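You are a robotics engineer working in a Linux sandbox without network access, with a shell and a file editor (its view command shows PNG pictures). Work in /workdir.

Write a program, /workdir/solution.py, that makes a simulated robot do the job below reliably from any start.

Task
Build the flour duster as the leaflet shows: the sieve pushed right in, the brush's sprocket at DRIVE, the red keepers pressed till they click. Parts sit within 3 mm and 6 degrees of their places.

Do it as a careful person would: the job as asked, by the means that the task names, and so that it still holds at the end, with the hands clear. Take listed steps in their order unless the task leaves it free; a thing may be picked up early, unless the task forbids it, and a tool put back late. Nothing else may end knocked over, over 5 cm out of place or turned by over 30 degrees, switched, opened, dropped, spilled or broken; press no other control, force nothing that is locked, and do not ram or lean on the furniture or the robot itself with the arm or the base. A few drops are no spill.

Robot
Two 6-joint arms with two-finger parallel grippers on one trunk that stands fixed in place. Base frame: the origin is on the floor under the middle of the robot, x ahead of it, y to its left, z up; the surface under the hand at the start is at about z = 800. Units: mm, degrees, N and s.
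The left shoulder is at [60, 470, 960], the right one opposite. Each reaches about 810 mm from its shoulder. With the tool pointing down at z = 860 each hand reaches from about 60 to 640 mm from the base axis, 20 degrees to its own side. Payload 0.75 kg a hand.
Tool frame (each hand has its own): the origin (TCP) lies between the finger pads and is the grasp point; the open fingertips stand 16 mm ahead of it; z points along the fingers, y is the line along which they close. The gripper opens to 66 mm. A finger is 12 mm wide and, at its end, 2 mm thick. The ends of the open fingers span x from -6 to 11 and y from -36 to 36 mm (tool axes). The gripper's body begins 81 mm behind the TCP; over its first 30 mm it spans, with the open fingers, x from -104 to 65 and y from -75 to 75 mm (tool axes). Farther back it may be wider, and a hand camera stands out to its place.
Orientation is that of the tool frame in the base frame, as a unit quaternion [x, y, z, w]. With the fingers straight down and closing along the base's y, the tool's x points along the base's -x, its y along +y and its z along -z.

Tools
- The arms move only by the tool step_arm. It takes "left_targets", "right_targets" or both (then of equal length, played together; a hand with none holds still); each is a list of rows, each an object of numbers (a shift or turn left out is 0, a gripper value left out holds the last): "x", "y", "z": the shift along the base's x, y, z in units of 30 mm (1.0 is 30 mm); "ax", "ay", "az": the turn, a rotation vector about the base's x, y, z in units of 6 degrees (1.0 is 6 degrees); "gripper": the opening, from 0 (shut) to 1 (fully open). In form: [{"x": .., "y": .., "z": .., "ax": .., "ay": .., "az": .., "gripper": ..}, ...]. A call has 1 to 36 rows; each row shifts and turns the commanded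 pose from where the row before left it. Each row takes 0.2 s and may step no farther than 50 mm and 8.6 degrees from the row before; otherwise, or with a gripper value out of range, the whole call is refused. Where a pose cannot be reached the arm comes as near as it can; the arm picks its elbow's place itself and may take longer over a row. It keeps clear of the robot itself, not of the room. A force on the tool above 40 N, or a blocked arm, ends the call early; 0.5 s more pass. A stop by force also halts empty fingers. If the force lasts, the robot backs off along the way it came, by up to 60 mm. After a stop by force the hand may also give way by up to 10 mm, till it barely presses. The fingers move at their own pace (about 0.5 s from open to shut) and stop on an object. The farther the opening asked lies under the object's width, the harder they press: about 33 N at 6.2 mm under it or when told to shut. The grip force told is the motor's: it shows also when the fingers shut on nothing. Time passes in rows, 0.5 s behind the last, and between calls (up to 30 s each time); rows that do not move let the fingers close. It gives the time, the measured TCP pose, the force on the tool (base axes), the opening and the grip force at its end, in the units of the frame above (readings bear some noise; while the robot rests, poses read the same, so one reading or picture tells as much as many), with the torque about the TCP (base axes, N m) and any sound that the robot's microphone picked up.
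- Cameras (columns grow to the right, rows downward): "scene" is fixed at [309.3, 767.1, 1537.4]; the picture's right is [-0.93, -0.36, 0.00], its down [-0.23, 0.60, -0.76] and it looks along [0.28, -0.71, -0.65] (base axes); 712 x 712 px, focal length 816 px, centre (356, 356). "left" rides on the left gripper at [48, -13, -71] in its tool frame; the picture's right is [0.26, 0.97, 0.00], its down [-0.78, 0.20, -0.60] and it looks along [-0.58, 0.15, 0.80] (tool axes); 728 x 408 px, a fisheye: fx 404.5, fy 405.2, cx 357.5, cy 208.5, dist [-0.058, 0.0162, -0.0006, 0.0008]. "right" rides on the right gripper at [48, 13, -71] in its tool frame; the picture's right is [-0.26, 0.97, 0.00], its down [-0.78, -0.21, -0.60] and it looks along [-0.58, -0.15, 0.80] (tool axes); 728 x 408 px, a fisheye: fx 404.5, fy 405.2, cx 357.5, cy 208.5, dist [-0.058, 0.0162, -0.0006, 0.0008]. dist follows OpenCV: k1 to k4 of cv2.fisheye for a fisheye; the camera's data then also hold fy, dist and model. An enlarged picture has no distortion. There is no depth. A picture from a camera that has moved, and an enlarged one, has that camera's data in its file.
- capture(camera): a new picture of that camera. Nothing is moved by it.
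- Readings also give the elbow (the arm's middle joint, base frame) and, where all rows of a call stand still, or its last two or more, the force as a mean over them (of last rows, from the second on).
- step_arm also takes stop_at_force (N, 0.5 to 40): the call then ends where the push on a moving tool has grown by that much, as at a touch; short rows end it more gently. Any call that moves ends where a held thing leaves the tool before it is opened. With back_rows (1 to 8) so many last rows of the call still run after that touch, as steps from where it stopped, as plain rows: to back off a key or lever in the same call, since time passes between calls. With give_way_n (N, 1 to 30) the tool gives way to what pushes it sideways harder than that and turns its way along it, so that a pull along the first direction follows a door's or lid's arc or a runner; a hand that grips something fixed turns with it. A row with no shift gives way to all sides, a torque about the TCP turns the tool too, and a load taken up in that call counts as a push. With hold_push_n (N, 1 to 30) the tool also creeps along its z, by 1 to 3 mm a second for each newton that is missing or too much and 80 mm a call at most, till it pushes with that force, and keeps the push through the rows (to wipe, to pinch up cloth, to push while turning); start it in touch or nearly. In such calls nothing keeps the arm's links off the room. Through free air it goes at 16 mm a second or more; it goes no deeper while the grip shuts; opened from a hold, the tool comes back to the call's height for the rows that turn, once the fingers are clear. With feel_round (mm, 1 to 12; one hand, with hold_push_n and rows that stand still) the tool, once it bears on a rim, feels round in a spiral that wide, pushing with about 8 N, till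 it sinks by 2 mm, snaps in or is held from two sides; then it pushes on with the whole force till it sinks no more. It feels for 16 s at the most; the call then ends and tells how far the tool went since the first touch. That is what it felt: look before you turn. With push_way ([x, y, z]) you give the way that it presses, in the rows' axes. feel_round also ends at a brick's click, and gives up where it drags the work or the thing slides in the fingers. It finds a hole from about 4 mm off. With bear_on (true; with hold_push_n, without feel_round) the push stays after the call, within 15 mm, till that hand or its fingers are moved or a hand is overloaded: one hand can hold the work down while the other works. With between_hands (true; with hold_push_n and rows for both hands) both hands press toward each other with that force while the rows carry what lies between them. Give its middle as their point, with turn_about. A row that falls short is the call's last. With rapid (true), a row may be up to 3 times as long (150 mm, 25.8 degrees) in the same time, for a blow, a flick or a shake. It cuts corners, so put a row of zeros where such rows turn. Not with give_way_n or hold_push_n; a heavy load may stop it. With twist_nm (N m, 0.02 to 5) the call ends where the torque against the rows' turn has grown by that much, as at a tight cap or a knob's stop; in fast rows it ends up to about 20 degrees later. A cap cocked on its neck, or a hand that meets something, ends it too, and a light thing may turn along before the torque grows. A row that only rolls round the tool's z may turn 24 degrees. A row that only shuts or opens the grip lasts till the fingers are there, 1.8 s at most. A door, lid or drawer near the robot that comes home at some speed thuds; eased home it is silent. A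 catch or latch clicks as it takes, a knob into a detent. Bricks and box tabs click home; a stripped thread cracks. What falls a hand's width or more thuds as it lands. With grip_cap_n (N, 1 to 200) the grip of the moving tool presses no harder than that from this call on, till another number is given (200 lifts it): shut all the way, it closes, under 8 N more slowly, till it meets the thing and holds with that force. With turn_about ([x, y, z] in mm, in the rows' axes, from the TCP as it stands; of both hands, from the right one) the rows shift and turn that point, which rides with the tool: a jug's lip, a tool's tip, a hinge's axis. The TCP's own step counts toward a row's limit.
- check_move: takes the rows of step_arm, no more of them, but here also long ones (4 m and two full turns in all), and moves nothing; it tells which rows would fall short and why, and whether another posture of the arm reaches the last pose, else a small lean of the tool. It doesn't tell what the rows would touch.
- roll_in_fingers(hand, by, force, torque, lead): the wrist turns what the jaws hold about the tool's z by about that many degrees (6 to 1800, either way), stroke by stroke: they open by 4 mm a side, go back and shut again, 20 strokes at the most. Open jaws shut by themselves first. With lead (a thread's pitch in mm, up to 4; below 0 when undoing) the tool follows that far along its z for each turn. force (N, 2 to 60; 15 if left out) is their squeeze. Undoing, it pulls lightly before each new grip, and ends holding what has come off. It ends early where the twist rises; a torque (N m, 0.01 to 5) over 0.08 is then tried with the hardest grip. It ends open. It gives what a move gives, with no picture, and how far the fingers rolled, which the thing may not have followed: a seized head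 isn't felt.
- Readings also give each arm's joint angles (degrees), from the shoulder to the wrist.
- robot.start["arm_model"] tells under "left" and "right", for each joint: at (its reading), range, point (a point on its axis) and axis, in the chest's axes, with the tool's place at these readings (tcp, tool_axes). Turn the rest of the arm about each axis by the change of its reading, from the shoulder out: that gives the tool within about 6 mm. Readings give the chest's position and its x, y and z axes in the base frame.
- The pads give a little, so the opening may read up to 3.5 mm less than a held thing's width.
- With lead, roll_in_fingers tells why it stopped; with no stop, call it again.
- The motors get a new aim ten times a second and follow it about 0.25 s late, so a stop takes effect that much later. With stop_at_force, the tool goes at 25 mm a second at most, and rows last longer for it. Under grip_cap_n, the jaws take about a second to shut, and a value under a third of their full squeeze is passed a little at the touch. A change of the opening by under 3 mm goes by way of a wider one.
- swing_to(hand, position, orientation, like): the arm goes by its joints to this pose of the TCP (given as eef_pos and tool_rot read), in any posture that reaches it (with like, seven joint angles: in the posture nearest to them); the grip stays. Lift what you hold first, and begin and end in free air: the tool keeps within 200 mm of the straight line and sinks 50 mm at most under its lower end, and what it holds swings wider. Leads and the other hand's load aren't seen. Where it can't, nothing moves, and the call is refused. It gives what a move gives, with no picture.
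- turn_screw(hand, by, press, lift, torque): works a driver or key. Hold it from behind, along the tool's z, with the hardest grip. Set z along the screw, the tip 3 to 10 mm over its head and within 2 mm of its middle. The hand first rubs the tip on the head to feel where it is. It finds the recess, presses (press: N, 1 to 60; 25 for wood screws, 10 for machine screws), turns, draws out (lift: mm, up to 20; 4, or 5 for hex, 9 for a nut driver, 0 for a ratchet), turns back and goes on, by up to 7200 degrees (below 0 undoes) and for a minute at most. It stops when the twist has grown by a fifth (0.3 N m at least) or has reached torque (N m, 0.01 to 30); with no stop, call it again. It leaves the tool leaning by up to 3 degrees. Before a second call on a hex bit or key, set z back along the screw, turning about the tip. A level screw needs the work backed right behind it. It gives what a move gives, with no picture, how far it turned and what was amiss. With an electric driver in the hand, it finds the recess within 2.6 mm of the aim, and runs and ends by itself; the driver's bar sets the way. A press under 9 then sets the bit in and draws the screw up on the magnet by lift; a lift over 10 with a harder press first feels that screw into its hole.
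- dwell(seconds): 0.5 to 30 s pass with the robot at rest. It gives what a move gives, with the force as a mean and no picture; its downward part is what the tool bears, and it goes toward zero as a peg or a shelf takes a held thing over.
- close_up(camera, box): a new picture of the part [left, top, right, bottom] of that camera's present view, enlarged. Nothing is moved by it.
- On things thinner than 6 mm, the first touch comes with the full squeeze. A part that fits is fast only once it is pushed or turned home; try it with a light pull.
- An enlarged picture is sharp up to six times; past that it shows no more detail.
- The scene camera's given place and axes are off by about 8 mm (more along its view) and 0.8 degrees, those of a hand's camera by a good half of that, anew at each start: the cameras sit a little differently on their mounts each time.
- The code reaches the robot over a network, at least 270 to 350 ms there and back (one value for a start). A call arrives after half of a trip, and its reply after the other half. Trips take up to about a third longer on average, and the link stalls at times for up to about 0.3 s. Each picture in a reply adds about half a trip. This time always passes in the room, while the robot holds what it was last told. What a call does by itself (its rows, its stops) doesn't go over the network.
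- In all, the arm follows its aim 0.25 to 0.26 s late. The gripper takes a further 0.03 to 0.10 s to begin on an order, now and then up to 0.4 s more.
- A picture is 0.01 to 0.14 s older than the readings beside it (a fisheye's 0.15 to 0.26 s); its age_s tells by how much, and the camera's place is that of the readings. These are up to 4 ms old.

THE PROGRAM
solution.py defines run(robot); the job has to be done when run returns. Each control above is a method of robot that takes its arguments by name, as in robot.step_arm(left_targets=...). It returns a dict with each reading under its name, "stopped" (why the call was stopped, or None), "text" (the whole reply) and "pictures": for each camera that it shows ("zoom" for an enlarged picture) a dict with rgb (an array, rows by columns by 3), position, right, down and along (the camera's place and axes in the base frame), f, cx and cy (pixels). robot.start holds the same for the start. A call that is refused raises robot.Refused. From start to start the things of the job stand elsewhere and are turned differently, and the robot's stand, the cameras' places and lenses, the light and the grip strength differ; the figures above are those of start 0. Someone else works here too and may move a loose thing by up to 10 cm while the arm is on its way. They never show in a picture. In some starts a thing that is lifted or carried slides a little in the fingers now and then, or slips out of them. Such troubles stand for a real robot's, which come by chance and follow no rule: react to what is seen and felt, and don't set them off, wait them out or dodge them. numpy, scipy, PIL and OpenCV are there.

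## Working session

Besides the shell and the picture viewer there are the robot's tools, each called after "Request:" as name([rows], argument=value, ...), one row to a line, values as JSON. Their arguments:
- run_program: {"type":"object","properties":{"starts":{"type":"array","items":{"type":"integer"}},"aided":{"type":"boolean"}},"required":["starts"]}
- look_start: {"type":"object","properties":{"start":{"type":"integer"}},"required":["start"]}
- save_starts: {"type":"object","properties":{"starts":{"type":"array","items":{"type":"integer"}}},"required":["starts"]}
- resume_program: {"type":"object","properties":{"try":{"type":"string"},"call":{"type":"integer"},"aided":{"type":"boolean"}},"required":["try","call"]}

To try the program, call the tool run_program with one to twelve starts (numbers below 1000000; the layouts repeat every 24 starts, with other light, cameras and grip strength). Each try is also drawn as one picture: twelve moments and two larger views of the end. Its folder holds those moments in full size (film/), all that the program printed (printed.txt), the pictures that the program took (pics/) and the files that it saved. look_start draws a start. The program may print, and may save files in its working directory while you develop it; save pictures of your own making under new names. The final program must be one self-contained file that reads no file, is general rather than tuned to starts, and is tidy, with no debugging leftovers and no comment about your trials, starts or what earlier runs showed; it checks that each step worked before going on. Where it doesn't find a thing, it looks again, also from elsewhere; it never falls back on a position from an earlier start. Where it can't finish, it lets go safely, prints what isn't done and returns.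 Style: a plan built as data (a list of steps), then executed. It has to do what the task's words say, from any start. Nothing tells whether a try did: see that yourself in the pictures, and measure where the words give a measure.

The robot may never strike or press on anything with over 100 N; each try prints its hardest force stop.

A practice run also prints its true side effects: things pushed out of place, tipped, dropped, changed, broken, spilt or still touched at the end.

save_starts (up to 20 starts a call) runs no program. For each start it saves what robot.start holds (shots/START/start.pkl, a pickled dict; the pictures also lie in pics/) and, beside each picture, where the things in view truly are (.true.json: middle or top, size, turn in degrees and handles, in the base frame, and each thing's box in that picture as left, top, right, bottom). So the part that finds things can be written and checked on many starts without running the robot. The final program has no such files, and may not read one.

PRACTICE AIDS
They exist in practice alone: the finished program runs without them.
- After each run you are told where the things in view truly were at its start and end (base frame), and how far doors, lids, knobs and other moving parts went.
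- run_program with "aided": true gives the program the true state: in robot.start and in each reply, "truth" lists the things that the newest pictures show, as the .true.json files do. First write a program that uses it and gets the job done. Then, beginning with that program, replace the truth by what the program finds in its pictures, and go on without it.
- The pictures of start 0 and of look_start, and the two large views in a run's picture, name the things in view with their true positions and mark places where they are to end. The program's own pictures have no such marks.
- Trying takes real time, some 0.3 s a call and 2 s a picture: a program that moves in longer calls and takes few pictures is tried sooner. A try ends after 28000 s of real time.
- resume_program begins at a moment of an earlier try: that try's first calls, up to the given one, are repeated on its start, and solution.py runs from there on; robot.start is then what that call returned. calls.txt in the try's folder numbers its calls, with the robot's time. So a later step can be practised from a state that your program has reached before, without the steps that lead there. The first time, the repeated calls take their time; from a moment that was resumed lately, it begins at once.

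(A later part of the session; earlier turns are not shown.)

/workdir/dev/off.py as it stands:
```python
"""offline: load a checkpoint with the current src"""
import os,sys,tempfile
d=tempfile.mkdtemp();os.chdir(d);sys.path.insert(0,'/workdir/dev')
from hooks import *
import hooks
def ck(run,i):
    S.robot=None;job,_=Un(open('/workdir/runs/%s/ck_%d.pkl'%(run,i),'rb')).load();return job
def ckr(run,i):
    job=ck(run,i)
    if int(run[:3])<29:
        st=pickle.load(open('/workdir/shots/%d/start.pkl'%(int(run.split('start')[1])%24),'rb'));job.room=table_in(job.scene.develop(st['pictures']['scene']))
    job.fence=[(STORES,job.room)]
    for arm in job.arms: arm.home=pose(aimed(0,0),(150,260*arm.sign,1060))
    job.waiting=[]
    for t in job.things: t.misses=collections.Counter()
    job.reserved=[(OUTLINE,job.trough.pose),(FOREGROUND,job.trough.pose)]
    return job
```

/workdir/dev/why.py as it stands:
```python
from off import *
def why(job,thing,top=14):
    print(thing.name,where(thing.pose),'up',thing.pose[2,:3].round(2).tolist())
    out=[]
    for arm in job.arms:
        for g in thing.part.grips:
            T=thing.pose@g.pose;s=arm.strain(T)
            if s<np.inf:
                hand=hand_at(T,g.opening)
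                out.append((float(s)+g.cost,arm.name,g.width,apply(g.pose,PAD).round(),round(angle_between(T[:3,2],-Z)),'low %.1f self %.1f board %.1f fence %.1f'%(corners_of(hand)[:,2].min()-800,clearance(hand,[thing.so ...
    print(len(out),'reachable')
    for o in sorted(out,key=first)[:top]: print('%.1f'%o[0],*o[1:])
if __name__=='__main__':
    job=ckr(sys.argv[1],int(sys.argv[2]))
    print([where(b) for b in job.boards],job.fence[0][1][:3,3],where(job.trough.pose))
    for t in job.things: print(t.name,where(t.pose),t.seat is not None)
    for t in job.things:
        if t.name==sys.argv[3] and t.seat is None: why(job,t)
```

Request:
run_program(starts=[0,7,8,9,10,12,13,14,16,17,18,20], aided=true)

```text
start 0: the program ran to its end; ended at 252 s after 95 calls; force stops 0; side effects: none; picture: runs/030_start0/film.png
truly, at the start (base frame, mm): flour duster trough middle [600.0, -22.0, 844.0], turned 129.0 degrees; sieve drawer middle [743.0, 353.0, 821.0], turned -129.0 degrees; shaft bearing middle [356.0, 220.0, 809.0], turned -60.0 degrees; shaft bearing middle [493.0, 164.0, 813.0], turned 103.0 degrees; brush roller middle [521.0, -344.0, 833.0], turned -85.0 degrees; duster lid middle [636.0, -304.0, 824.0], turned -110.0 degrees; bearing keeper middle [511.0, 382.0, 821.0], turned 141.0 degrees; bearing keeper middle [428.0, 252.0, 813.0], turned -37.0 degrees; green parts board middle [640.0, 270.0, 808.0], turned -90.0 degrees
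truly, at the end (base frame, mm): flour duster trough middle [378.0, 50.0, 844.0], turned -148.0 degrees; sieve drawer middle [743.0, 353.0, 821.0], turned -129.0 degrees; shaft bearing middle [368.0, 277.0, 809.0], turned -121.0 degrees; shaft bearing middle [492.0, 164.0, 813.0], turned 100.0 degrees; brush roller middle [521.0, -344.0, 833.0], turned -85.0 degrees; duster lid middle [636.0, -304.0, 824.0], turned -110.0 degrees; bearing keeper middle [511.0, 382.0, 821.0], turned 141.0 degrees; bearing keeper middle [428.0, 252.0, 813.0], turned -37.0 degrees
truly, parts that move: dial turns from 0 (shut) to 355 (open) degrees: 0 at the start, 0 to 0 on the way, 0 at the end

start 7: the program ran to its end; ended at 949 s after 394 calls; force stops 0; side effects: none; picture: runs/030_start7/film.png
truly, at the start (base frame, mm): flour duster trough middle [430.0, -90.0, 844.0], turned 4.0 degrees; sieve drawer middle [742.0, 261.0, 824.0], turned 20.0 degrees; shaft bearing middle [550.0, 178.0, 817.0], turned -12.0 degrees; shaft bearing middle [459.0, 25.0, 809.0], turned 128.0 degrees; brush roller middle [566.0, -364.0, 833.0], turned -90.0 degrees; duster lid middle [437.0, -285.0, 816.0], turned 96.0 degrees; bearing keeper middle [396.0, 135.0, 813.0], turned -32.0 degrees; bearing keeper middle [452.0, 202.0, 813.0], turned -8.0 degrees
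truly, at the end (base frame, mm): flour duster trough middle [374.0, 28.0, 844.0], turned -140.0 degrees; sieve drawer middle [358.0, 46.0, 837.0], turned -140.0 degrees; shaft bearing middle [302.0, -32.0, 851.0], turned 40.0 degrees; shaft bearing middle [446.0, 88.0, 851.0], turned 41.0 degrees; brush roller middle [371.0, 26.0, 856.0], turned -140.0 degrees; duster lid middle [373.0, 28.0, 896.0], turned 40.0 degrees; bearing keeper middle [446.0, 88.0, 874.0], turned 40.0 degrees; bearing keeper middle [302.0, -32.0, 874.0], turned 40.0 degrees
truly, parts that move: dial turns from 0 (shut) to 355 (open) degrees: 0 at the start, 0 to 0 on the way, 0 at the end

start 8: the program ran to its end; ended at 626 s after 249 calls; force stops 0; side effects: none; picture: runs/030_start8/film.png
truly, at the start (base frame, mm): flour duster trough middle [604.0, 33.0, 844.0], turned -126.0 degrees; sieve drawer middle [716.0, 361.0, 824.0], turned 16.0 degrees; shaft bearing middle [582.0, 319.0, 817.0], turned 124.0 degrees; shaft bearing middle [569.0, 216.0, 817.0], turned 56.0 degrees; brush roller middle [512.0, -326.0, 833.0], turned -76.0 degrees; duster lid middle [646.0, -377.0, 824.0], turned -97.0 degrees; bearing keeper middle [559.0, 458.0, 821.0], turned -102.0 degrees; bearing keeper middle [533.0, 346.0, 821.0], turned 18.0 degrees; tool box lid middle [570.0, 935.0, 975.0], turned to -0.0 degrees (shut 0.0, open 100.0); dial middle [540.0, 600.0, 848.0], turned to 0.0 degrees (shut 0.0, open 355.0); kitchen timer middle [540.0, 600.0, 817.0], turned -90.0 degrees; steel tool box middle [575.0, 944.0, 885.0], turned -90.0 degrees; green fittings board middle [584.0, -305.0, 818.0], turned -76.0 degrees
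truly, at the end (base frame, mm): flour duster trough middle [380.0, 53.0, 844.0], turned -147.0 degrees; sieve drawer middle [367.0, 73.0, 837.0], turned -147.0 degrees; shaft bearing middle [459.0, 105.0, 851.0], turned 33.0 degrees; shaft bearing middle [302.0, 2.0, 851.0], turned 33.0 degrees; brush roller middle [377.0, 52.0, 856.0], turned -147.0 degrees; duster lid middle [381.0, 53.0, 896.0], turned -147.0 degrees; bearing keeper middle [459.0, 105.0, 874.0], turned -147.0 degrees; bearing keeper middle [302.0, 2.0, 874.0], turned 33.0 degrees
truly, parts that move: tool box lid turns from 0 (shut) to 100 (open) degrees: -0 at the start, -0 to -0 on the way, -0 at the end; dial turns from 0 (shut) to 355 (open) degrees: 0 at the start, 0 to 0 on the way, 0 at the end

start 9: the program ran to its end; ended at 904 s after 482 calls; force stops 0; side effects: none; picture: runs/030_start9/film.png
truly, at the start (base frame, mm): flour duster trough middle [618.0, 75.0, 844.0], turned -78.0 degrees; sieve drawer middle [736.0, 466.0, 820.0], turned 121.0 degrees; shaft bearing middle [581.0, 353.0, 817.0], turned 39.0 degrees; shaft bearing middle [458.0, 184.0, 809.0], turned -180.0 degrees; brush roller middle [568.0, -225.0, 833.0], turned -89.0 degrees; duster lid middle [352.0, -134.0, 816.0], turned -77.0 degrees; bearing keeper middle [358.0, 411.0, 813.0], turned -164.0 degrees; bearing keeper middle [610.0, 410.0, 821.0], turned -24.0 degrees
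truly, at the end (base frame, mm): flour duster trough middle [391.0, 55.0, 844.0], turned -145.0 degrees; sieve drawer middle [612.0, 108.0, 807.0], turned 90.0 degrees; shaft bearing middle [581.0, 353.0, 817.0], turned 39.0 degrees; shaft bearing middle [438.0, 245.0, 809.0], turned -120.0 degrees; brush roller middle [568.0, -225.0, 833.0], turned -89.0 degrees; duster lid middle [372.0, -174.0, 816.0], turned -165.0 degrees; bearing keeper middle [358.0, 411.0, 813.0], turned -164.0 degrees; bearing keeper middle [610.0, 410.0, 821.0], turned -24.0 degrees
truly, parts that move: dial turns from 0 (shut) to 355 (open) degrees: 0 at the start, 0 to 0 on the way, 0 at the end

start 10: the program ran to its end; ended at 681 s after 278 calls; force stops 1, the hardest at 40 N; side effects: none; picture: runs/030_start10/film.png
truly, at the start (base frame, mm): flour duster trough middle [403.0, 59.0, 844.0], turned 33.0 degrees; sieve drawer middle [441.0, 306.0, 812.0], turned -17.0 degrees; shaft bearing middle [567.0, 21.0, 809.0], turned 175.0 degrees; shaft bearing middle [582.0, 86.0, 809.0], turned 177.0 degrees; brush roller middle [515.0, -231.0, 833.0], turned -82.0 degrees; duster lid middle [650.0, -242.0, 824.0], turned 140.0 degrees; bearing keeper middle [593.0, 343.0, 821.0], turned 96.0 degrees; bearing keeper middle [607.0, 168.0, 813.0], turned 119.0 degrees; green fittings board middle [588.0, -217.0, 818.0], turned -82.0 degrees; green parts board middle [622.0, 361.0, 808.0], turned -84.0 degrees
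truly, at the end (base frame, mm): flour duster trough middle [366.0, 43.0, 844.0], turned -150.0 degrees; sieve drawer middle [355.0, 64.0, 837.0], turned -150.0 degrees; shaft bearing middle [285.0, -4.0, 851.0], turned -150.0 degrees; shaft bearing middle [448.0, 89.0, 851.0], turned 30.0 degrees; brush roller middle [363.0, 40.0, 856.0], turned -150.0 degrees; duster lid middle [381.0, -84.0, 816.0], turned -130.0 degrees; bearing keeper middle [448.0, 89.0, 874.0], turned 30.0 degrees; bearing keeper middle [285.0, -4.0, 874.0], turned 30.0 degrees
truly, parts that move: dial turns from 0 (shut) to 355 (open) degrees: 0 at the start, 0 to 0 on the way, 0 at the end

start 12: the program ran to its end; ended at 668 s after 266 calls; force stops 0; side effects: none; picture: runs/030_start12/film.png
truly, at the start (base frame, mm): flour duster trough middle [653.0, 58.0, 844.0], turned -2.0 degrees; sieve drawer middle [687.0, 201.0, 815.0], turned 177.0 degrees; shaft bearing middle [587.0, 335.0, 817.0], turned 166.0 degrees; shaft bearing middle [629.0, 415.0, 817.0], turned -128.0 degrees; brush roller middle [531.0, -283.0, 833.0], turned -100.0 degrees; duster lid middle [660.0, -301.0, 824.0], turned -100.0 degrees; bearing keeper middle [605.0, 377.0, 821.0], turned -95.0 degrees; bearing keeper middle [460.0, 158.0, 813.0], turned 30.0 degrees; green parts board middle [640.0, 320.0, 808.0], turned -90.0 degrees; dial middle [540.0, 600.0, 848.0], turned to 0.0 degrees (shut 0.0, open 355.0); kitchen timer middle [540.0, 600.0, 817.0], turned -90.0 degrees
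truly, at the end (base frame, mm): flour duster trough middle [382.0, 44.0, 844.0], turned -146.0 degrees; sieve drawer middle [368.0, 64.0, 837.0], turned -146.0 degrees; shaft bearing middle [305.0, -9.0, 851.0], turned -146.0 degrees; shaft bearing middle [460.0, 96.0, 851.0], turned -146.0 degrees; brush roller middle [379.0, 41.0, 856.0], turned -146.0 degrees; duster lid middle [383.0, 44.0, 896.0], turned -146.0 degrees; bearing keeper middle [460.0, 97.0, 874.0], turned -146.0 degrees; bearing keeper middle [305.0, -9.0, 874.0], turned 34.0 degrees
truly, parts that move: dial turns from 0 (shut) to 355 (open) degrees: 0 at the start, 0 to 0 on the way, 0 at the end

start 13: the program ran to its end; ended at 677 s after 283 calls; force stops 0; side effects: none; picture: runs/030_start13/film.png
truly, at the start (base frame, mm): flour duster trough middle [666.0, 27.0, 844.0], turned -81.0 degrees; sieve drawer middle [708.0, 380.0, 824.0], turned 96.0 degrees; shaft bearing middle [484.0, 145.0, 809.0], turned -90.0 degrees; shaft bearing middle [486.0, 76.0, 809.0], turned 60.0 degrees; brush roller middle [536.0, -263.0, 833.0], turned -89.0 degrees; duster lid middle [663.0, -313.0, 824.0], turned -83.0 degrees; bearing keeper middle [449.0, 418.0, 813.0], turned -151.0 degrees; bearing keeper middle [540.0, 300.0, 821.0], turned -33.0 degrees; green parts board middle [640.0, 320.0, 808.0], turned -90.0 degrees
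truly, at the end (base frame, mm): flour duster trough middle [388.0, 51.0, 844.0], turned -144.0 degrees; sieve drawer middle [374.0, 70.0, 837.0], turned -144.0 degrees; shaft bearing middle [313.0, -5.0, 851.0], turned -144.0 degrees; shaft bearing middle [464.0, 106.0, 851.0], turned 36.0 degrees; brush roller middle [385.0, 48.0, 856.0], turned -144.0 degrees; duster lid middle [389.0, 51.0, 896.0], turned 36.0 degrees; bearing keeper middle [464.0, 107.0, 874.0], turned -144.0 degrees; bearing keeper middle [312.0, -5.0, 874.0], turned -144.0 degrees
truly, parts that move: dial turns from 0 (shut) to 355 (open) degrees: 0 at the start, 0 to 0 on the way, 0 at the end

start 14: the program ran to its end; ended at 777 s after 330 calls; force stops 0; side effects: none; picture: runs/030_start14/film.png
truly, at the start (base frame, mm): flour duster trough middle [624.0, 22.0, 844.0], turned -173.0 degrees; sieve drawer middle [635.0, 287.0, 820.0], turned 81.0 degrees; shaft bearing middle [530.0, 317.0, 817.0], turned -113.0 degrees; shaft bearing middle [408.0, 104.0, 809.0], turned -141.0 degrees; brush roller middle [526.0, -308.0, 833.0], turned -64.0 degrees; duster lid middle [618.0, -220.0, 824.0], turned 122.0 degrees; bearing keeper middle [529.0, 437.0, 821.0], turned -64.0 degrees; bearing keeper middle [470.0, 392.0, 813.0], turned -101.0 degrees
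truly, at the end (base frame, mm): flour duster trough middle [388.0, 52.0, 844.0], turned -145.0 degrees; sieve drawer middle [374.0, 71.0, 837.0], turned -145.0 degrees; shaft bearing middle [465.0, 106.0, 851.0], turned -145.0 degrees; shaft bearing middle [311.0, -1.0, 851.0], turned -145.0 degrees; brush roller middle [384.0, 50.0, 856.0], turned -145.0 degrees; duster lid middle [388.0, 53.0, 896.0], turned -145.0 degrees; bearing keeper middle [465.0, 106.0, 874.0], turned -145.0 degrees; bearing keeper middle [311.0, -2.0, 874.0], turned -145.0 degrees
truly, parts that move: dial turns from 0 (shut) to 355 (open) degrees: 0 at the start, 0 to 0 on the way, 0 at the end

start 16: the program ran to its end; ended at 819 s after 342 calls; force stops 0; side effects: none; picture: runs/030_start16/film.png
truly, at the start (base frame, mm): flour duster trough middle [684.0, 75.0, 844.0], turned 156.0 degrees; sieve drawer middle [543.0, 498.0, 814.0], turned -172.0 degrees; shaft bearing middle [499.0, 98.0, 809.0], turned 20.0 degrees; shaft bearing middle [585.0, 213.0, 809.0], turned 25.0 degrees; brush roller middle [571.0, -262.0, 833.0], turned -82.0 degrees; duster lid middle [742.0, -301.0, 824.0], turned -96.0 degrees; bearing keeper middle [634.0, 386.0, 821.0], turned 99.0 degrees; bearing keeper middle [502.0, 181.0, 813.0], turned -115.0 degrees; green parts board middle [690.0, 379.0, 808.0], turned -91.0 degrees
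truly, at the end (base frame, mm): flour duster trough middle [415.0, 49.0, 844.0], turned -146.0 degrees; sieve drawer middle [400.0, 68.0, 837.0], turned -146.0 degrees; shaft bearing middle [493.0, 102.0, 851.0], turned 34.0 degrees; shaft bearing middle [337.0, -4.0, 851.0], turned 33.0 degrees; brush roller middle [412.0, 47.0, 856.0], turned -146.0 degrees; duster lid middle [414.0, 49.0, 896.0], turned 34.0 degrees; bearing keeper middle [492.0, 102.0, 874.0], turned 34.0 degrees; bearing keeper middle [337.0, -3.0, 874.0], turned -146.0 degrees
truly, parts that move: dial turns from 0 (shut) to 355 (open) degrees: 0 at the start, 0 to 0 on the way, 0 at the end

start 17: the program ran to its end; ended at 604 s after 241 calls; force stops 0; side effects: none; picture: runs/030_start17/film.png
truly, at the start (base frame, mm): flour duster trough middle [571.0, -53.0, 844.0], turned 157.0 degrees; sieve drawer middle [635.0, 381.0, 815.0], turned 81.0 degrees; shaft bearing middle [514.0, 251.0, 817.0], turned 112.0 degrees; shaft bearing middle [589.0, 92.0, 809.0], turned -59.0 degrees; brush roller middle [561.0, -346.0, 833.0], turned -89.0 degrees; duster lid middle [666.0, -438.0, 824.0], turned -91.0 degrees; bearing keeper middle [445.0, 373.0, 813.0], turned -10.0 degrees; bearing keeper middle [527.0, 296.0, 821.0], turned -32.0 degrees
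truly, at the end (base frame, mm): flour duster trough middle [389.0, 51.0, 844.0], turned -149.0 degrees; sieve drawer middle [378.0, 72.0, 837.0], turned -149.0 degrees; shaft bearing middle [470.0, 100.0, 851.0], turned 32.0 degrees; shaft bearing middle [309.0, 2.0, 851.0], turned -148.0 degrees; brush roller middle [386.0, 49.0, 856.0], turned -149.0 degrees; duster lid middle [390.0, 52.0, 896.0], turned 31.0 degrees; bearing keeper middle [469.0, 100.0, 874.0], turned 32.0 degrees; bearing keeper middle [309.0, 2.0, 874.0], turned -148.0 degrees
truly, parts that move: dial turns from 0 (shut) to 355 (open) degrees: 0 at the start, 0 to 0 on the way, 0 at the end

start 18: the program ran to its end; ended at 733 s after 302 calls; force stops 0; side effects: none; picture: runs/030_start18/film.png
truly, at the start (base frame, mm): flour duster trough middle [628.0, 24.0, 844.0], turned -97.0 degrees; sieve drawer middle [669.0, 295.0, 824.0], turned 77.0 degrees; shaft bearing middle [535.0, 415.0, 817.0], turned -103.0 degrees; shaft bearing middle [461.0, 61.0, 809.0], turned -15.0 degrees; brush roller middle [537.0, -267.0, 833.0], turned -96.0 degrees; duster lid middle [459.0, -248.0, 821.0], turned 86.0 degrees; bearing keeper middle [431.0, 300.0, 813.0], turned -84.0 degrees; bearing keeper middle [461.0, 220.0, 813.0], turned 6.0 degrees; green fittings board middle [611.0, -272.0, 818.0], turned -96.0 degrees
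truly, at the end (base frame, mm): flour duster trough middle [379.0, 44.0, 844.0], turned -145.0 degrees; sieve drawer middle [365.0, 63.0, 837.0], turned -145.0 degrees; shaft bearing middle [456.0, 98.0, 851.0], turned -145.0 degrees; shaft bearing middle [303.0, -11.0, 851.0], turned 35.0 degrees; brush roller middle [376.0, 41.0, 856.0], turned -145.0 degrees; duster lid middle [378.0, 43.0, 896.0], turned 35.0 degrees; bearing keeper middle [456.0, 99.0, 874.0], turned -145.0 degrees; bearing keeper middle [303.0, -10.0, 874.0], turned 35.0 degrees
truly, parts that move: dial turns from 0 (shut) to 355 (open) degrees: 0 at the start, 0 to 0 on the way, 0 at the end

start 20: the program ran to its end; ended at 634 s after 259 calls; force stops 0; side effects: none; picture: runs/030_start20/film.png
truly, at the start (base frame, mm): flour duster trough middle [575.0, 13.0, 844.0], turned 10.0 degrees; sieve drawer middle [711.0, 320.0, 824.0], turned -90.0 degrees; shaft bearing middle [576.0, 337.0, 817.0], turned 116.0 degrees; shaft bearing middle [501.0, 157.0, 809.0], turned 49.0 degrees; brush roller middle [531.0, -265.0, 833.0], turned -81.0 degrees; duster lid middle [660.0, -328.0, 824.0], turned 69.0 degrees; bearing keeper middle [548.0, 481.0, 813.0], turned 93.0 degrees; bearing keeper middle [553.0, 408.0, 821.0], turned 44.0 degrees; green parts board middle [640.0, 320.0, 808.0], turned -90.0 degrees; green fittings board middle [604.0, -250.0, 818.0], turned -81.0 degrees; dial middle [540.0, 600.0, 848.0], turned to 0.0 degrees (shut 0.0, open 355.0); kitchen timer middle [540.0, 600.0, 817.0], turned -90.0 degrees
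truly, at the end (base frame, mm): flour duster trough middle [383.0, 53.0, 844.0], turned -142.0 degrees; sieve drawer middle [368.0, 72.0, 837.0], turned -142.0 degrees; shaft bearing middle [457.0, 112.0, 851.0], turned 38.0 degrees; shaft bearing middle [309.0, -5.0, 851.0], turned 39.0 degrees; brush roller middle [380.0, 51.0, 856.0], turned -142.0 degrees; duster lid middle [382.0, 53.0, 896.0], turned 38.0 degrees; bearing keeper middle [456.0, 112.0, 874.0], turned 39.0 degrees; bearing keeper middle [309.0, -5.0, 874.0], turned 39.0 degrees
truly, parts that move: dial turns from 0 (shut) to 355 (open) degrees: 0 at the start, 0 to 0 on the way, 0 at the end
```

```bash
cd /workdir; cat > dev/dig.sh <<'EOF'
#!/bin/bash
# usage: dig.sh RUN
for d in $(ls -d /workdir/runs/$1_start* | sort -t t -k3 -n); do echo "== $(basename $d)"; grep -h "PRINT\|Error\|STOPPED\|CENTRE\|AGAIN\|FEEL\|FREE\|pop" $d/trace.txt | cut -c1-${2:-140}; done
EOF
chmod +x dev/dig.sh; dev/dig.sh 030
```

```text
== 030_start0
[68 181s] FREE UP sieve
[68 181s] PRINT push the sieve in: no hand can take the sieve
[76 202s] FREE UP sieve
[76 202s] PRINT push the sieve in: no hand can take the sieve
[84 222s] FREE UP sieve
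[84 222s] PRINT push the sieve in: no hand can take the sieve
[92 244s] FREE UP sieve
[92 244s] PRINT push the sieve in: no hand can take the sieve
[94 248s] PRINT Not done: push the sieve in
== 030_start7
[104 279s] PRINT push the sieve in: the left arm did not get there: row 19 (row 19: the arm is stretched; short by 8.0 mm and 3.0 degrees)
[113 307s] PRINT push the sieve in: the sieve has shifted in the fingers
[292 722s] SOUND pop
[309 764s] PRINT put the lid on: the lid does not sit in its place
[335 814s] PRESS AGAIN
[342 828s] SOUND pop
[352 847s] PRESS AGAIN
[361 866s] SOUND pop
== 030_start8
== 030_start9
[181 390s] PRINT push the sieve in: the sieve cannot be brought into a good grip
[281 560s] PRINT push the sieve in: the sieve cannot be brought into a good grip
[381 728s] PRINT push the sieve in: the sieve cannot be brought into a good grip
[479 896s] PRINT push the sieve in: the sieve cannot be brought into a good grip
[481 898s] PRINT Not done: push the sieve in
== 030_start10
[232 552s] STOPPED stopped in row 9 (right hand): the held thing left the tool; the commanded pose is now the measured one
[232 552s] PRINT put the lid on: the right arm did not get there: stopped in row 9 (right hand): the held thing left the tool; the commanded
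[260 625s] PRINT put the lid on: the left arm did not get there: row 28 (row 28: the arm would meet the other arm; short by 34.0 mm and 2.0 
[269 654s] STOPPED stopped in row 31 (left hand): the force on the tool passed its limit at 40 N (the readings are from after the stop) (han
[269 654s] PRINT put the lid on: the left arm did not get there: stopped in row 31 (left hand): the force on the tool passed its limit at 40
[275 673s] STOPPED stopped in row 9 (right hand): the held thing left the tool; the commanded pose is now the measured one
[275 673s] PRINT put the lid on: the right arm did not get there: stopped in row 9 (right hand): the held thing left the tool; the commanded
[277 675s] PRINT Not done: put the lid on
== 030_start12
== 030_start13
== 030_start14
== 030_start16
[90 237s] PRINT seat the bearing opposite DRIVE: the bearing is not where it was
[135 330s] PRINT seat the bearing at DRIVE: the bearing has shifted in the fingers
[187 452s] PRINT lay the brush in: the brush has shifted in the fingers
[294 699s] PRINT put the lid on: the fingers missed the lid
== 030_start17
== 030_start18
[63 172s] PRINT bring the trough within reach: the trough is not where it was
== 030_start20
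```

```bash
cd /workdir && sed -n '/step 5/,$p' runs/030_start0/trace.txt | head -30 | cut -c1-200; python dev/why.py 030_start0 5 sieve
```

```text
[66 174s] == step 5 push the sieve in
[68 181s] spot sieve left 1.99 (744.2 361.2 15.1 y-127.8 t8.2) err [1.2 9.2 1.1] y1 tilt 8 0.9s
[68 181s] move_aside 0.4s
[68 181s] FREE UP sieve
[68 181s] PRINT push the sieve in: no hand can take the sieve
[73 193s] spot trough right 1.84 (383.8 55.0 -0.8 y-147.3 t0.1) err [ 5.8  5.1 -0.8] y1 tilt 0 1.6s
[76 202s] spot sieve left 1.98 (744.1 360.8 15.5 y-127.9 t8.3) err [1.  8.8 1.4] y1 tilt 8 0.9s
[76 202s] move_aside 0.3s
[76 202s] FREE UP sieve
[76 202s] PRINT push the sieve in: no hand can take the sieve
[81 213s] spot trough right 1.90 (383.9 55.1 -0.7 y-147.3 t0.1) err [ 5.8  5.1 -0.7] y1 tilt 0 1.3s
[84 222s] spot sieve left 1.99 (744.2 360.5 15.2 y-127.8 t8.3) err [1.2 8.5 1.2] y1 tilt 8 1.1s
[84 222s] move_aside 0.4s
[84 222s] FREE UP sieve
[84 222s] PRINT push the sieve in: no hand can take the sieve
[89 234s] spot trough right 1.89 (383.8 55.0 -0.8 y-147.3 t0.1) err [ 5.8  5.1 -0.8] y1 tilt 0 1.7s
[92 244s] spot sieve left 2.01 (744.3 361.1 15.2 y-127.8 t8.2) err [1.3 9.1 1.1] y1 tilt 8 0.9s
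[92 244s] move_aside 0.3s
[92 244s] FREE UP sieve
[92 244s] PRINT push the sieve in: no hand can take the sieve
[94 248s] PRINT Not done: push the sieve in
[95 252s] cpu 78
['(638.8 278.2 0.0 y1.5 t0.0)', '(603.3 -325.7 0.0 y4.5 t0.0)'] [ 261.7 -586.   800. ] (384.1 53.8 0.0 y-147.3 t0.0)
trough (384.1 53.8 0.0 y-147.3 t0.0) False
lid (644.9 -295.8 8.7 y70.3 t0.5) False
sieve (742.6 362.4 17.7 y-127.7 t8.3) False
brush (531.9 -340.2 32.5 y-84.0 t3.2) False
keeper (512.4 387.9 8.0 y141.9 t0.2) False
keeper (431.1 256.9 0.0 y144.2 t0.0) False
bearing (369.6 280.3 -0.2 y59.9 t0.3) False
bearing (499.1 169.1 4.6 y103.6 t15.4) False
sieve (742.6 362.4 17.7 y-127.7 t8.3) up [0.11, 0.1, 0.99]
17 reachable
2.2 left 32 [  0. -38.   9.] 43 low 13.2 self 5.0 board 5.0 fence -22.6 [] [  2.  52.  61. -46.  43.  65.]
2.3 left 32 [  0. -38.   9.] 36 low 13.3 self 5.0 board 5.0 fence -7.1 [] [  0.  55.  51. -33.  52.  52.]
2.4 left 32 [  0. -28.   9.] 43 low 14.1 self 5.0 board 5.0 fence -14.6 [] [  1.  54.  57. -44.  44.  62.]
2.6 left 32 [  0. -38.   9.] 43 low 9.7 self 5.0 board 5.0 fence -44.6 [] [   2.   52.   62.  -47.   43. -114.]
2.7 left 32 [  0. -28.   9.] 36 low 14.2 self 5.0 board 5.0 fence -2.1 [] [ -0.  58.  47. -32.  53.  50.]
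2.8 left 32 [  0. -38.   9.] 51 low 13.2 self 5.0 board 5.0 fence -25.2 [] [  3.  51.  68. -62.  39.  81.]
2.9 left 32 [  0. -28.   9.] 51 low 14.2 self 5.0 board 5.0 fence -18.1 [] [  2.  53.  64. -60.  39.  78.]
2.9 left 32 [  0. -28.   9.] 43 low 10.6 self 5.0 board 5.0 fence -38.4 [] [   1.   54.   58.  -45.   44. -117.]
2.9 left 32 [  0. -38.   9.] 36 low 13.2 self 5.0 board 5.0 fence -30.5 [] [   1.   55.   53.  -34.   51. -127.]
3.4 left 32 [  0. -28.   9.] 36 low 14.2 self 5.0 board 5.0 fence -25.5 [] [   0.   57.   49.  -32.   52. -129.]
3.9 left 32 [  0. -28.   9.] 58 low 11.3 self 5.0 board 5.0 fence -26.8 [] [  3.  52.  70. -78.  38.  96.]
4.0 left 32 [  0. -38.   9.] 58 low 10.3 self 5.0 board 5.0 fence -34.8 [] [  4.  51.  73. -80.  38.  98.]
5.5 left 32 [  0. -38.   9.] 29 low 13.5 self 5.0 board 5.0 fence -18.8 [] [  -1.   60.   40.  -24.   62. -136.]
6.4 left 32 [  0. -38.   9.] 29 low 13.5 self 5.0 board 5.0 fence -45.2 [] [ -1.  61.  38. -24.  63.  43.]
```

```bash
cd /workdir && sed -n '/step 5/,$p' runs/030_start9/trace.txt | grep -v "reach\|push lag" | head -70 | cut -c1-200
```

```text
[92 230s] == step 5 push the sieve in
[94 237s] spot sieve left 1.61 (739.9 461.5 13.3 y120.7 t7.3) err [ 3.8 -3.6  0.2] y-0 tilt 8 1.0s
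[94 237s] move_aside 0.2s
[94 237s] take sieve left w32 pad [  0. -28.   9.] tilt 35 q [ -3.  64.  33.  18.  51. -44.]
[96 242s] refine sieve edges 0.45 rating 1.36 (739.2 462.0 13.3 y120.0 t7.7) moved 0.9 0.8 err [ 3.  -3.1  0.2] y-1 tilt 8
[99 247s]   took w 31.6
[100 248s] set_down sieve (615.0 105.0 -0.5 y90.0 t0.0) q [-39.  62.  42.  30.  49. -53.]
[102 256s] hold sieve True 0.52 w31.6 moved [ 0.8 -0.4  0.   0.8 -0.1  0.5] err [-0.7 -2.4 -0. ] y-2 tilt 0
[109 269s] spot sieve left 1.59 (618.2 104.1 -0.3 y91.4 t0.8) err [ 0.1 -2.9 -0.3] y-1 tilt 0 0.8s
[109 269s] move_aside 0.3s
[109 269s] take sieve left w32 pad [  0. -28.   9.] tilt 38 q [-39.  64.  39.  31.  51. -54.]
[111 274s] refine sieve edges 0.58 rating 1.57 (617.6 104.7 0.1 y90.4 t1.1) moved 1.0 1.2 err [-0.6 -2.2  0.1] y-2 tilt 0
[115 281s]   took w 31.6
[116 282s] set_down sieve (615.0 105.0 -0.5 y90.0 t0.0) q [-39.  62.  41.  30.  50. -53.]
[118 284s] hold sieve True 0.54 w31.6 moved [ 0.7 -0.6 -0.   0.2 -0.1  0.3] err [-0.8 -2.6  0.1] y-1 tilt 1
[127 299s] spot sieve left 1.60 (614.8 105.0 -0.7 y91.3 t1.0) err [ 0.6 -4.  -0.7] y-1 tilt 0 0.9s
[127 299s] move_aside 0.3s
[127 299s] take sieve left w32 pad [  0. -28.   9.] tilt 39 q [-39.  62.  42.  32.  50. -56.]
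[129 304s] refine sieve edges 0.59 rating 1.59 (613.9 106.8 0.1 y90.0 t1.1) moved 2.2 1.5 err [-0.2 -2.1  0.1] y-2 tilt 0
[137 316s]   took w 31.3
[138 317s] set_down sieve (615.0 105.0 -0.5 y90.0 t0.0) q [-39.  62.  42.  30.  49. -53.]
[140 319s] hold sieve True 0.49 w31.3 moved [-0.4 -0.3  0.8 -0.1 -0.5 -0.5] err [-0.1 -2.2 -0.4] y-2 tilt 1
[147 331s] spot sieve left 1.60 (610.1 105.7 -0.8 y89.4 t1.3) err [-0.  -3.3 -0.8] y-1 tilt 0 0.8s
[147 331s] move_aside 0.3s
[147 331s] take sieve left w32 pad [  0. -38.   9.] tilt 39 q [-38.  62.  42.  31.  48. -53.]
[149 336s] refine sieve edges 0.59 rating 1.64 (609.1 107.5 0.2 y88.7 t1.0) moved 2.2 0.9 err [-1.  -1.5  0.2] y-1 tilt 0
[154 344s]   took w 31.7
[155 346s] set_down sieve (615.0 105.0 -0.5 y90.0 t0.0) q [-38.  66.  35.  29.  52. -50.]
[157 348s] hold sieve True 0.50 w31.7 moved [ 0.1 -0.4  0.6  0.4 -0.   0.2] err [-0.5 -1.8 -0.5] y-1 tilt 1
[164 362s] spot sieve left 1.64 (616.0 104.1 -0.4 y91.5 t0.9) err [-0.1 -3.  -0.4] y-1 tilt 0 1.0s
[164 362s] move_aside 0.3s
[164 362s] take sieve left w32 pad [  0. -28.   9.] tilt 38 q [-39.  63.  40.  32.  51. -55.]
[166 367s] refine sieve edges 0.59 rating 1.58 (615.6 104.8 0.1 y90.5 t1.0) moved 0.9 1.2 err [-0.5 -2.2  0.1] y-2 tilt 0
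[173 377s]   took w 31.3
[174 379s] set_down sieve (615.0 105.0 -0.5 y90.0 t0.0) q [-39.  62.  42.  30.  49. -52.]
[176 380s] hold sieve True 0.51 w31.3 moved [-0.3 -0.4  0.  -0.  -0.4 -0.1] err [-0.  -2.2 -0.6] y-1 tilt 1
[181 390s] PRINT push the sieve in: the sieve cannot be brought into a good grip
[186 400s] spot trough right 1.87 (392.0 54.4 -0.1 y-145.5 t0.2) err [ 0.8 -0.6 -0.1] y-1 tilt 0 1.7s
[189 409s] spot sieve left 1.63 (617.5 103.6 -0.6 y90.1 t1.1) err [ 1.4 -3.4 -0.6] y0 tilt 0 1.0s
[189 409s] move_aside 0.4s
[189 409s] take sieve left w32 pad [  0. -28.   9.] tilt 39 q [-39.  63.  41.  31.  49. -54.]
[191 414s] refine sieve edges 0.59 rating 1.58 (616.1 104.2 0.0 y89.9 t1.2) moved 1.7 0.2 err [-0.1 -2.8  0. ] y-0 tilt 0
[199 425s]   took w 31.6
[200 427s] set_down sieve (615.0 105.0 -0.5 y90.0 t0.0) q [-39.  62.  42.  30.  49. -53.]
[202 428s] hold sieve True 0.51 w31.6 moved [ 0.2 -0.1  0.5  0.5  0.2  0.3] err [-0.5 -2.5 -0.5] y-1 tilt 1
[211 444s] spot sieve left 1.60 (613.3 104.6 -0.5 y90.7 t0.8) err [ 0.2 -3.4 -0.5] y-0 tilt 0 1.1s
[211 444s] move_aside 0.4s
[211 444s] take sieve left w32 pad [  0. -28.   9.] tilt 38 q [-39.  62.  43.  32.  49. -55.]
[213 449s] refine sieve edges 0.61 rating 1.64 (612.8 105.3 0.1 y89.8 t1.0) moved 0.9 1.1 err [-0.3 -2.7  0.1] y-1 tilt 0
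[218 457s]   took w 31.4
[219 459s] set_down sieve (615.0 105.0 -0.5 y90.0 t0.0) q [-39.  62.  42.  30.  49. -53.]
[221 460s] hold sieve True 0.48 w31.4 moved [-0.  -0.2  1.  -0.5 -0.5 -0.1] err [ 0.5 -2.6 -1.4] y-1 tilt 1
[228 473s] spot sieve left 1.59 (611.6 102.5 -0.3 y89.8 t0.9) err [ 0.5 -3.6 -0.3] y-0 tilt 0 0.8s
[228 473s] move_aside 0.3s
[228 473s] take sieve left w32 pad [  0. -28.   9.] tilt 38 q [-39.  61.  43.  32.  49. -55.]
[230 478s] refine sieve edges 0.60 rating 1.63 (610.6 103.5 0.1 y88.9 t1.0) moved 1.4 1.0 err [-0.5 -2.5  0.1] y-1 tilt 0
[234 484s]   took w 31.6
[235 486s] set_down sieve (615.0 105.0 -0.5 y90.0 t0.0) q [-39.  62.  42.  30.  49. -53.]
[237 488s] hold sieve True 0.48 w31.6 moved [-0.1 -0.3  1.6 -0.8 -0.6 -0.1] err [ 1.2 -2.7 -0.4] y-0 tilt 1
[245 502s] spot sieve left 1.62 (614.0 104.4 -0.2 y89.6 t0.9) err [ 0.9 -2.7 -0.2] y-0 tilt 0 1.0s
[245 502s] move_aside 0.3s
[245 502s] take sieve left w32 pad [  0. -28.   9.] tilt 38 q [-39.  61.  43.  31.  48. -54.]
[247 506s] refine sieve edges 0.61 rating 1.63 (613.0 105.2 0.1 y88.7 t1.0) moved 1.4 1.0 err [-0.1 -1.8  0.1] y-1 tilt 0
[253 516s]   took w 31.5
[254 517s] set_down sieve (615.0 105.0 -0.5 y90.0 t0.0) q [-39.  62.  41.  30.  50. -53.]
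[256 519s] hold sieve True 0.53 w31.5 moved [ 0.5 -0.4  0.   0.5  0.1  0.2] err [-0.6 -1.9 -0. ] y-2 tilt 1
[264 532s] spot sieve left 1.63 (616.9 103.8 -0.1 y90.8 t0.9) err [ 0.8 -3.3 -0.1] y-0 tilt 0 1.1s
[264 532s] move_aside 0.3s
[264 532s] take sieve left w32 pad [  0. -28.   9.] tilt 38 q [-39.  63.  40.  31.  50. -54.]
[266 538s] refine sieve edges 0.61 rating 1.63 (615.9 104.7 -0.0 y89.7 t1.0) moved 1.4 1.3 err [-0.2 -2.3 -0. ] y-1 tilt 0
```

```bash
cd /workdir && sed -n '/step 12/,$p' runs/030_start10/trace.txt | cut -c1-260
```

```text
[220 525s] == step 12 put the lid on
[223 536s] spot lid right 1.86 (658.3 -239.7 9.4 y140.2 t0.9) err [7.5 2.4 1.4] y0 tilt 0 1.0s
[223 536s] take lid right w54 pad [ 0.  0. 22.] tilt 37 q [ 14.  47.  66.  33.  41. -56.]
[225 539s] refine lid edges 0.35 rating 1.29 (659.1 -240.2 10.5 y140.1 t0.4) moved 1.4 0.8 err [8.1 1.9 2.5] y0 tilt 0
[227 543s]   push lag [0.9 0.1 1.4] F [-9.7, -3.0, 1.3] w 65.6
[229 546s]   reach 2 [-1.9 -1.8 -1.2] (1.3, 2)
[230 547s]   took w 55.4
[231 549s] insert lid q [ 47.  47.  54.  38.  72. -83.]
[232 552s] STOPPED stopped in row 9 (right hand): the held thing left the tool; the commanded pose is now the measured one
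[232 552s] PRINT put the lid on: the right arm did not get there: stopped in row 9 (right hand): the held thing left the tool; the commanded pose is now the measured one
[237 560s] spot trough left 2.07 (373.6 43.8 -0.6 y-149.9 t0.1) err [ 7.7  0.8 -0.6] y0 tilt 0 1.4s
[240 565s] spot lid scene 1.67 (662.9 -253.9 -3.8 y142.2 t1.1) err [ 14.8 -12.6 -11.8] y1 tilt 0 1.2s
[242 571s] spot lid right 1.88 (655.4 -238.4 9.7 y141.4 t0.9) err [7.7 2.7 1.7] y0 tilt 0 0.7s
[242 571s] take lid right w54 pad [ 0.  0. 22.] tilt 37 q [ 14.  47.  66.  33.  41. -57.]
[244 574s] refine lid edges 0.35 rating 1.30 (656.8 -239.4 10.4 y141.8 t0.5) moved 1.8 0.5 err [8.9 1.7 2.4] y1 tilt 0
[246 578s]   push lag [ 1.3 -0.1  0.6] F [-10.7, -2.9, 1.7] w 65.8
[248 581s]   reach 2 [-0.1 -0.9  0.2] (1.3, 2)
[249 582s]   took w 55.0
[250 584s] insert lid q [ 47.  47.  53.  38.  72. -82.]
[253 592s] trough by left 0.57 moved [ 0.2  0.1 -0.8  0.  -0.   0.1] (373.3 43.8 -0.8 y-149.8 t0.0) err [ 7.3  0.9 -0.8] y0 tilt 0
[253 592s] hold lid True 0.45 w54.9 moved [ 9.8 -0.3 11.7 -0.1 -1.6 -1. ] err [ 7.6  0.9 -1.3] y0 tilt 2
[253 592s]   ray [-0.19, 0.64, -0.75]
[255 600s] trough by left 0.63 moved [ 1.6 -0.2  0.5  0.   0.3  0.1] (372.4 43.5 -0.3 y-149.7 t0.3) err [ 6.2  0.4 -0.3] y0 tilt 0
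[255 600s] hold lid True 0.43 w54.9 moved [-1.1  1.7 -0.5  0.3 -0.4 -0.7] err [5.  0.8 0.8] y1 tilt 2
[255 600s]   ray [0.8, 0.41, -0.43]
[259 614s] trough by left 0.52 moved [-0.1  0.3 -0.7 -0.1  0.   0.1] (372.5 43.5 -1.0 y-149.6 t0.3) err [ 6.3  0.3 -1. ] y0 tilt 0
[259 614s] hold lid True 0.54 w54.9 moved [ 1.8 -0.9 -0.7  0.1  0.8  0.4] err [ 6.1  0.2 -1.5] y1 tilt 0
[259 614s]   ray [0.14, 0.74, -0.66]
[260 625s] OUT OF REACH row 28 (row 28: the arm would meet the other arm; short by 34.0 mm and 2.0 degrees)
[260 625s] PRINT put the lid on: the left arm did not get there: row 28 (row 28: the arm would meet the other arm; short by 34.0 mm and 2.0 degrees)
[264 634s] spot trough left 1.65 (373.4 44.6 -1.5 y-150.0 t0.6) err [ 7.7  1.2 -1.5] y-0 tilt 0 1.5s
[264 634s] insert lid q [ 48.  47.  49.  36.  75. -78.]
[268 644s] trough by left 0.53 moved [ 1.7  1.8 -0.6 -0.   0.3  0.3] (372.6 43.5 -0.5 y-149.7 t0.3) err [ 6.4  0.4 -0.5] y0 tilt 0
[268 644s] hold lid True 0.53 w54.9 moved [ 2.6  2.2  2.6 -0.3  0.3 -0.1] err [ 5.5 -2.9 -3.1] y0 tilt 1
[268 644s]   ray [0.17, 0.71, -0.68]
[269 654s] STOPPED stopped in row 31 (left hand): the force on the tool passed its limit at 40 N (the readings are from after the stop) (hand on the other arm); the commanded pose is now the measured one
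[269 654s] PRINT put the lid on: the left arm did not get there: stopped in row 31 (left hand): the force on the tool passed its limit at 40 N (the readings are from after the stop) (hand on the other arm); the commanded pose is now the measured one
[273 664s] spot trough left 1.93 (372.7 43.6 -0.4 y-149.5 t0.5) err [ 6.4  0.4 -0.4] y0 tilt 0 1.0s
[273 664s] move_aside 0.2s
[273 664s] set_down lid (335.0 -210.0 0.0 y-105.0 t0.0) q [  31.   32.   93.   25.   83. -142.]
[275 673s] STOPPED stopped in row 9 (right hand): the held thing left the tool; the commanded pose is now the measured one
[275 673s] SOUND thud
[275 673s] PRINT put the lid on: the right arm did not get there: stopped in row 9 (right hand): the held thing left the tool; the commanded pose is now the measured one
[277 675s] PRINT Not done: put the lid on
[278 680s] cpu 160
```

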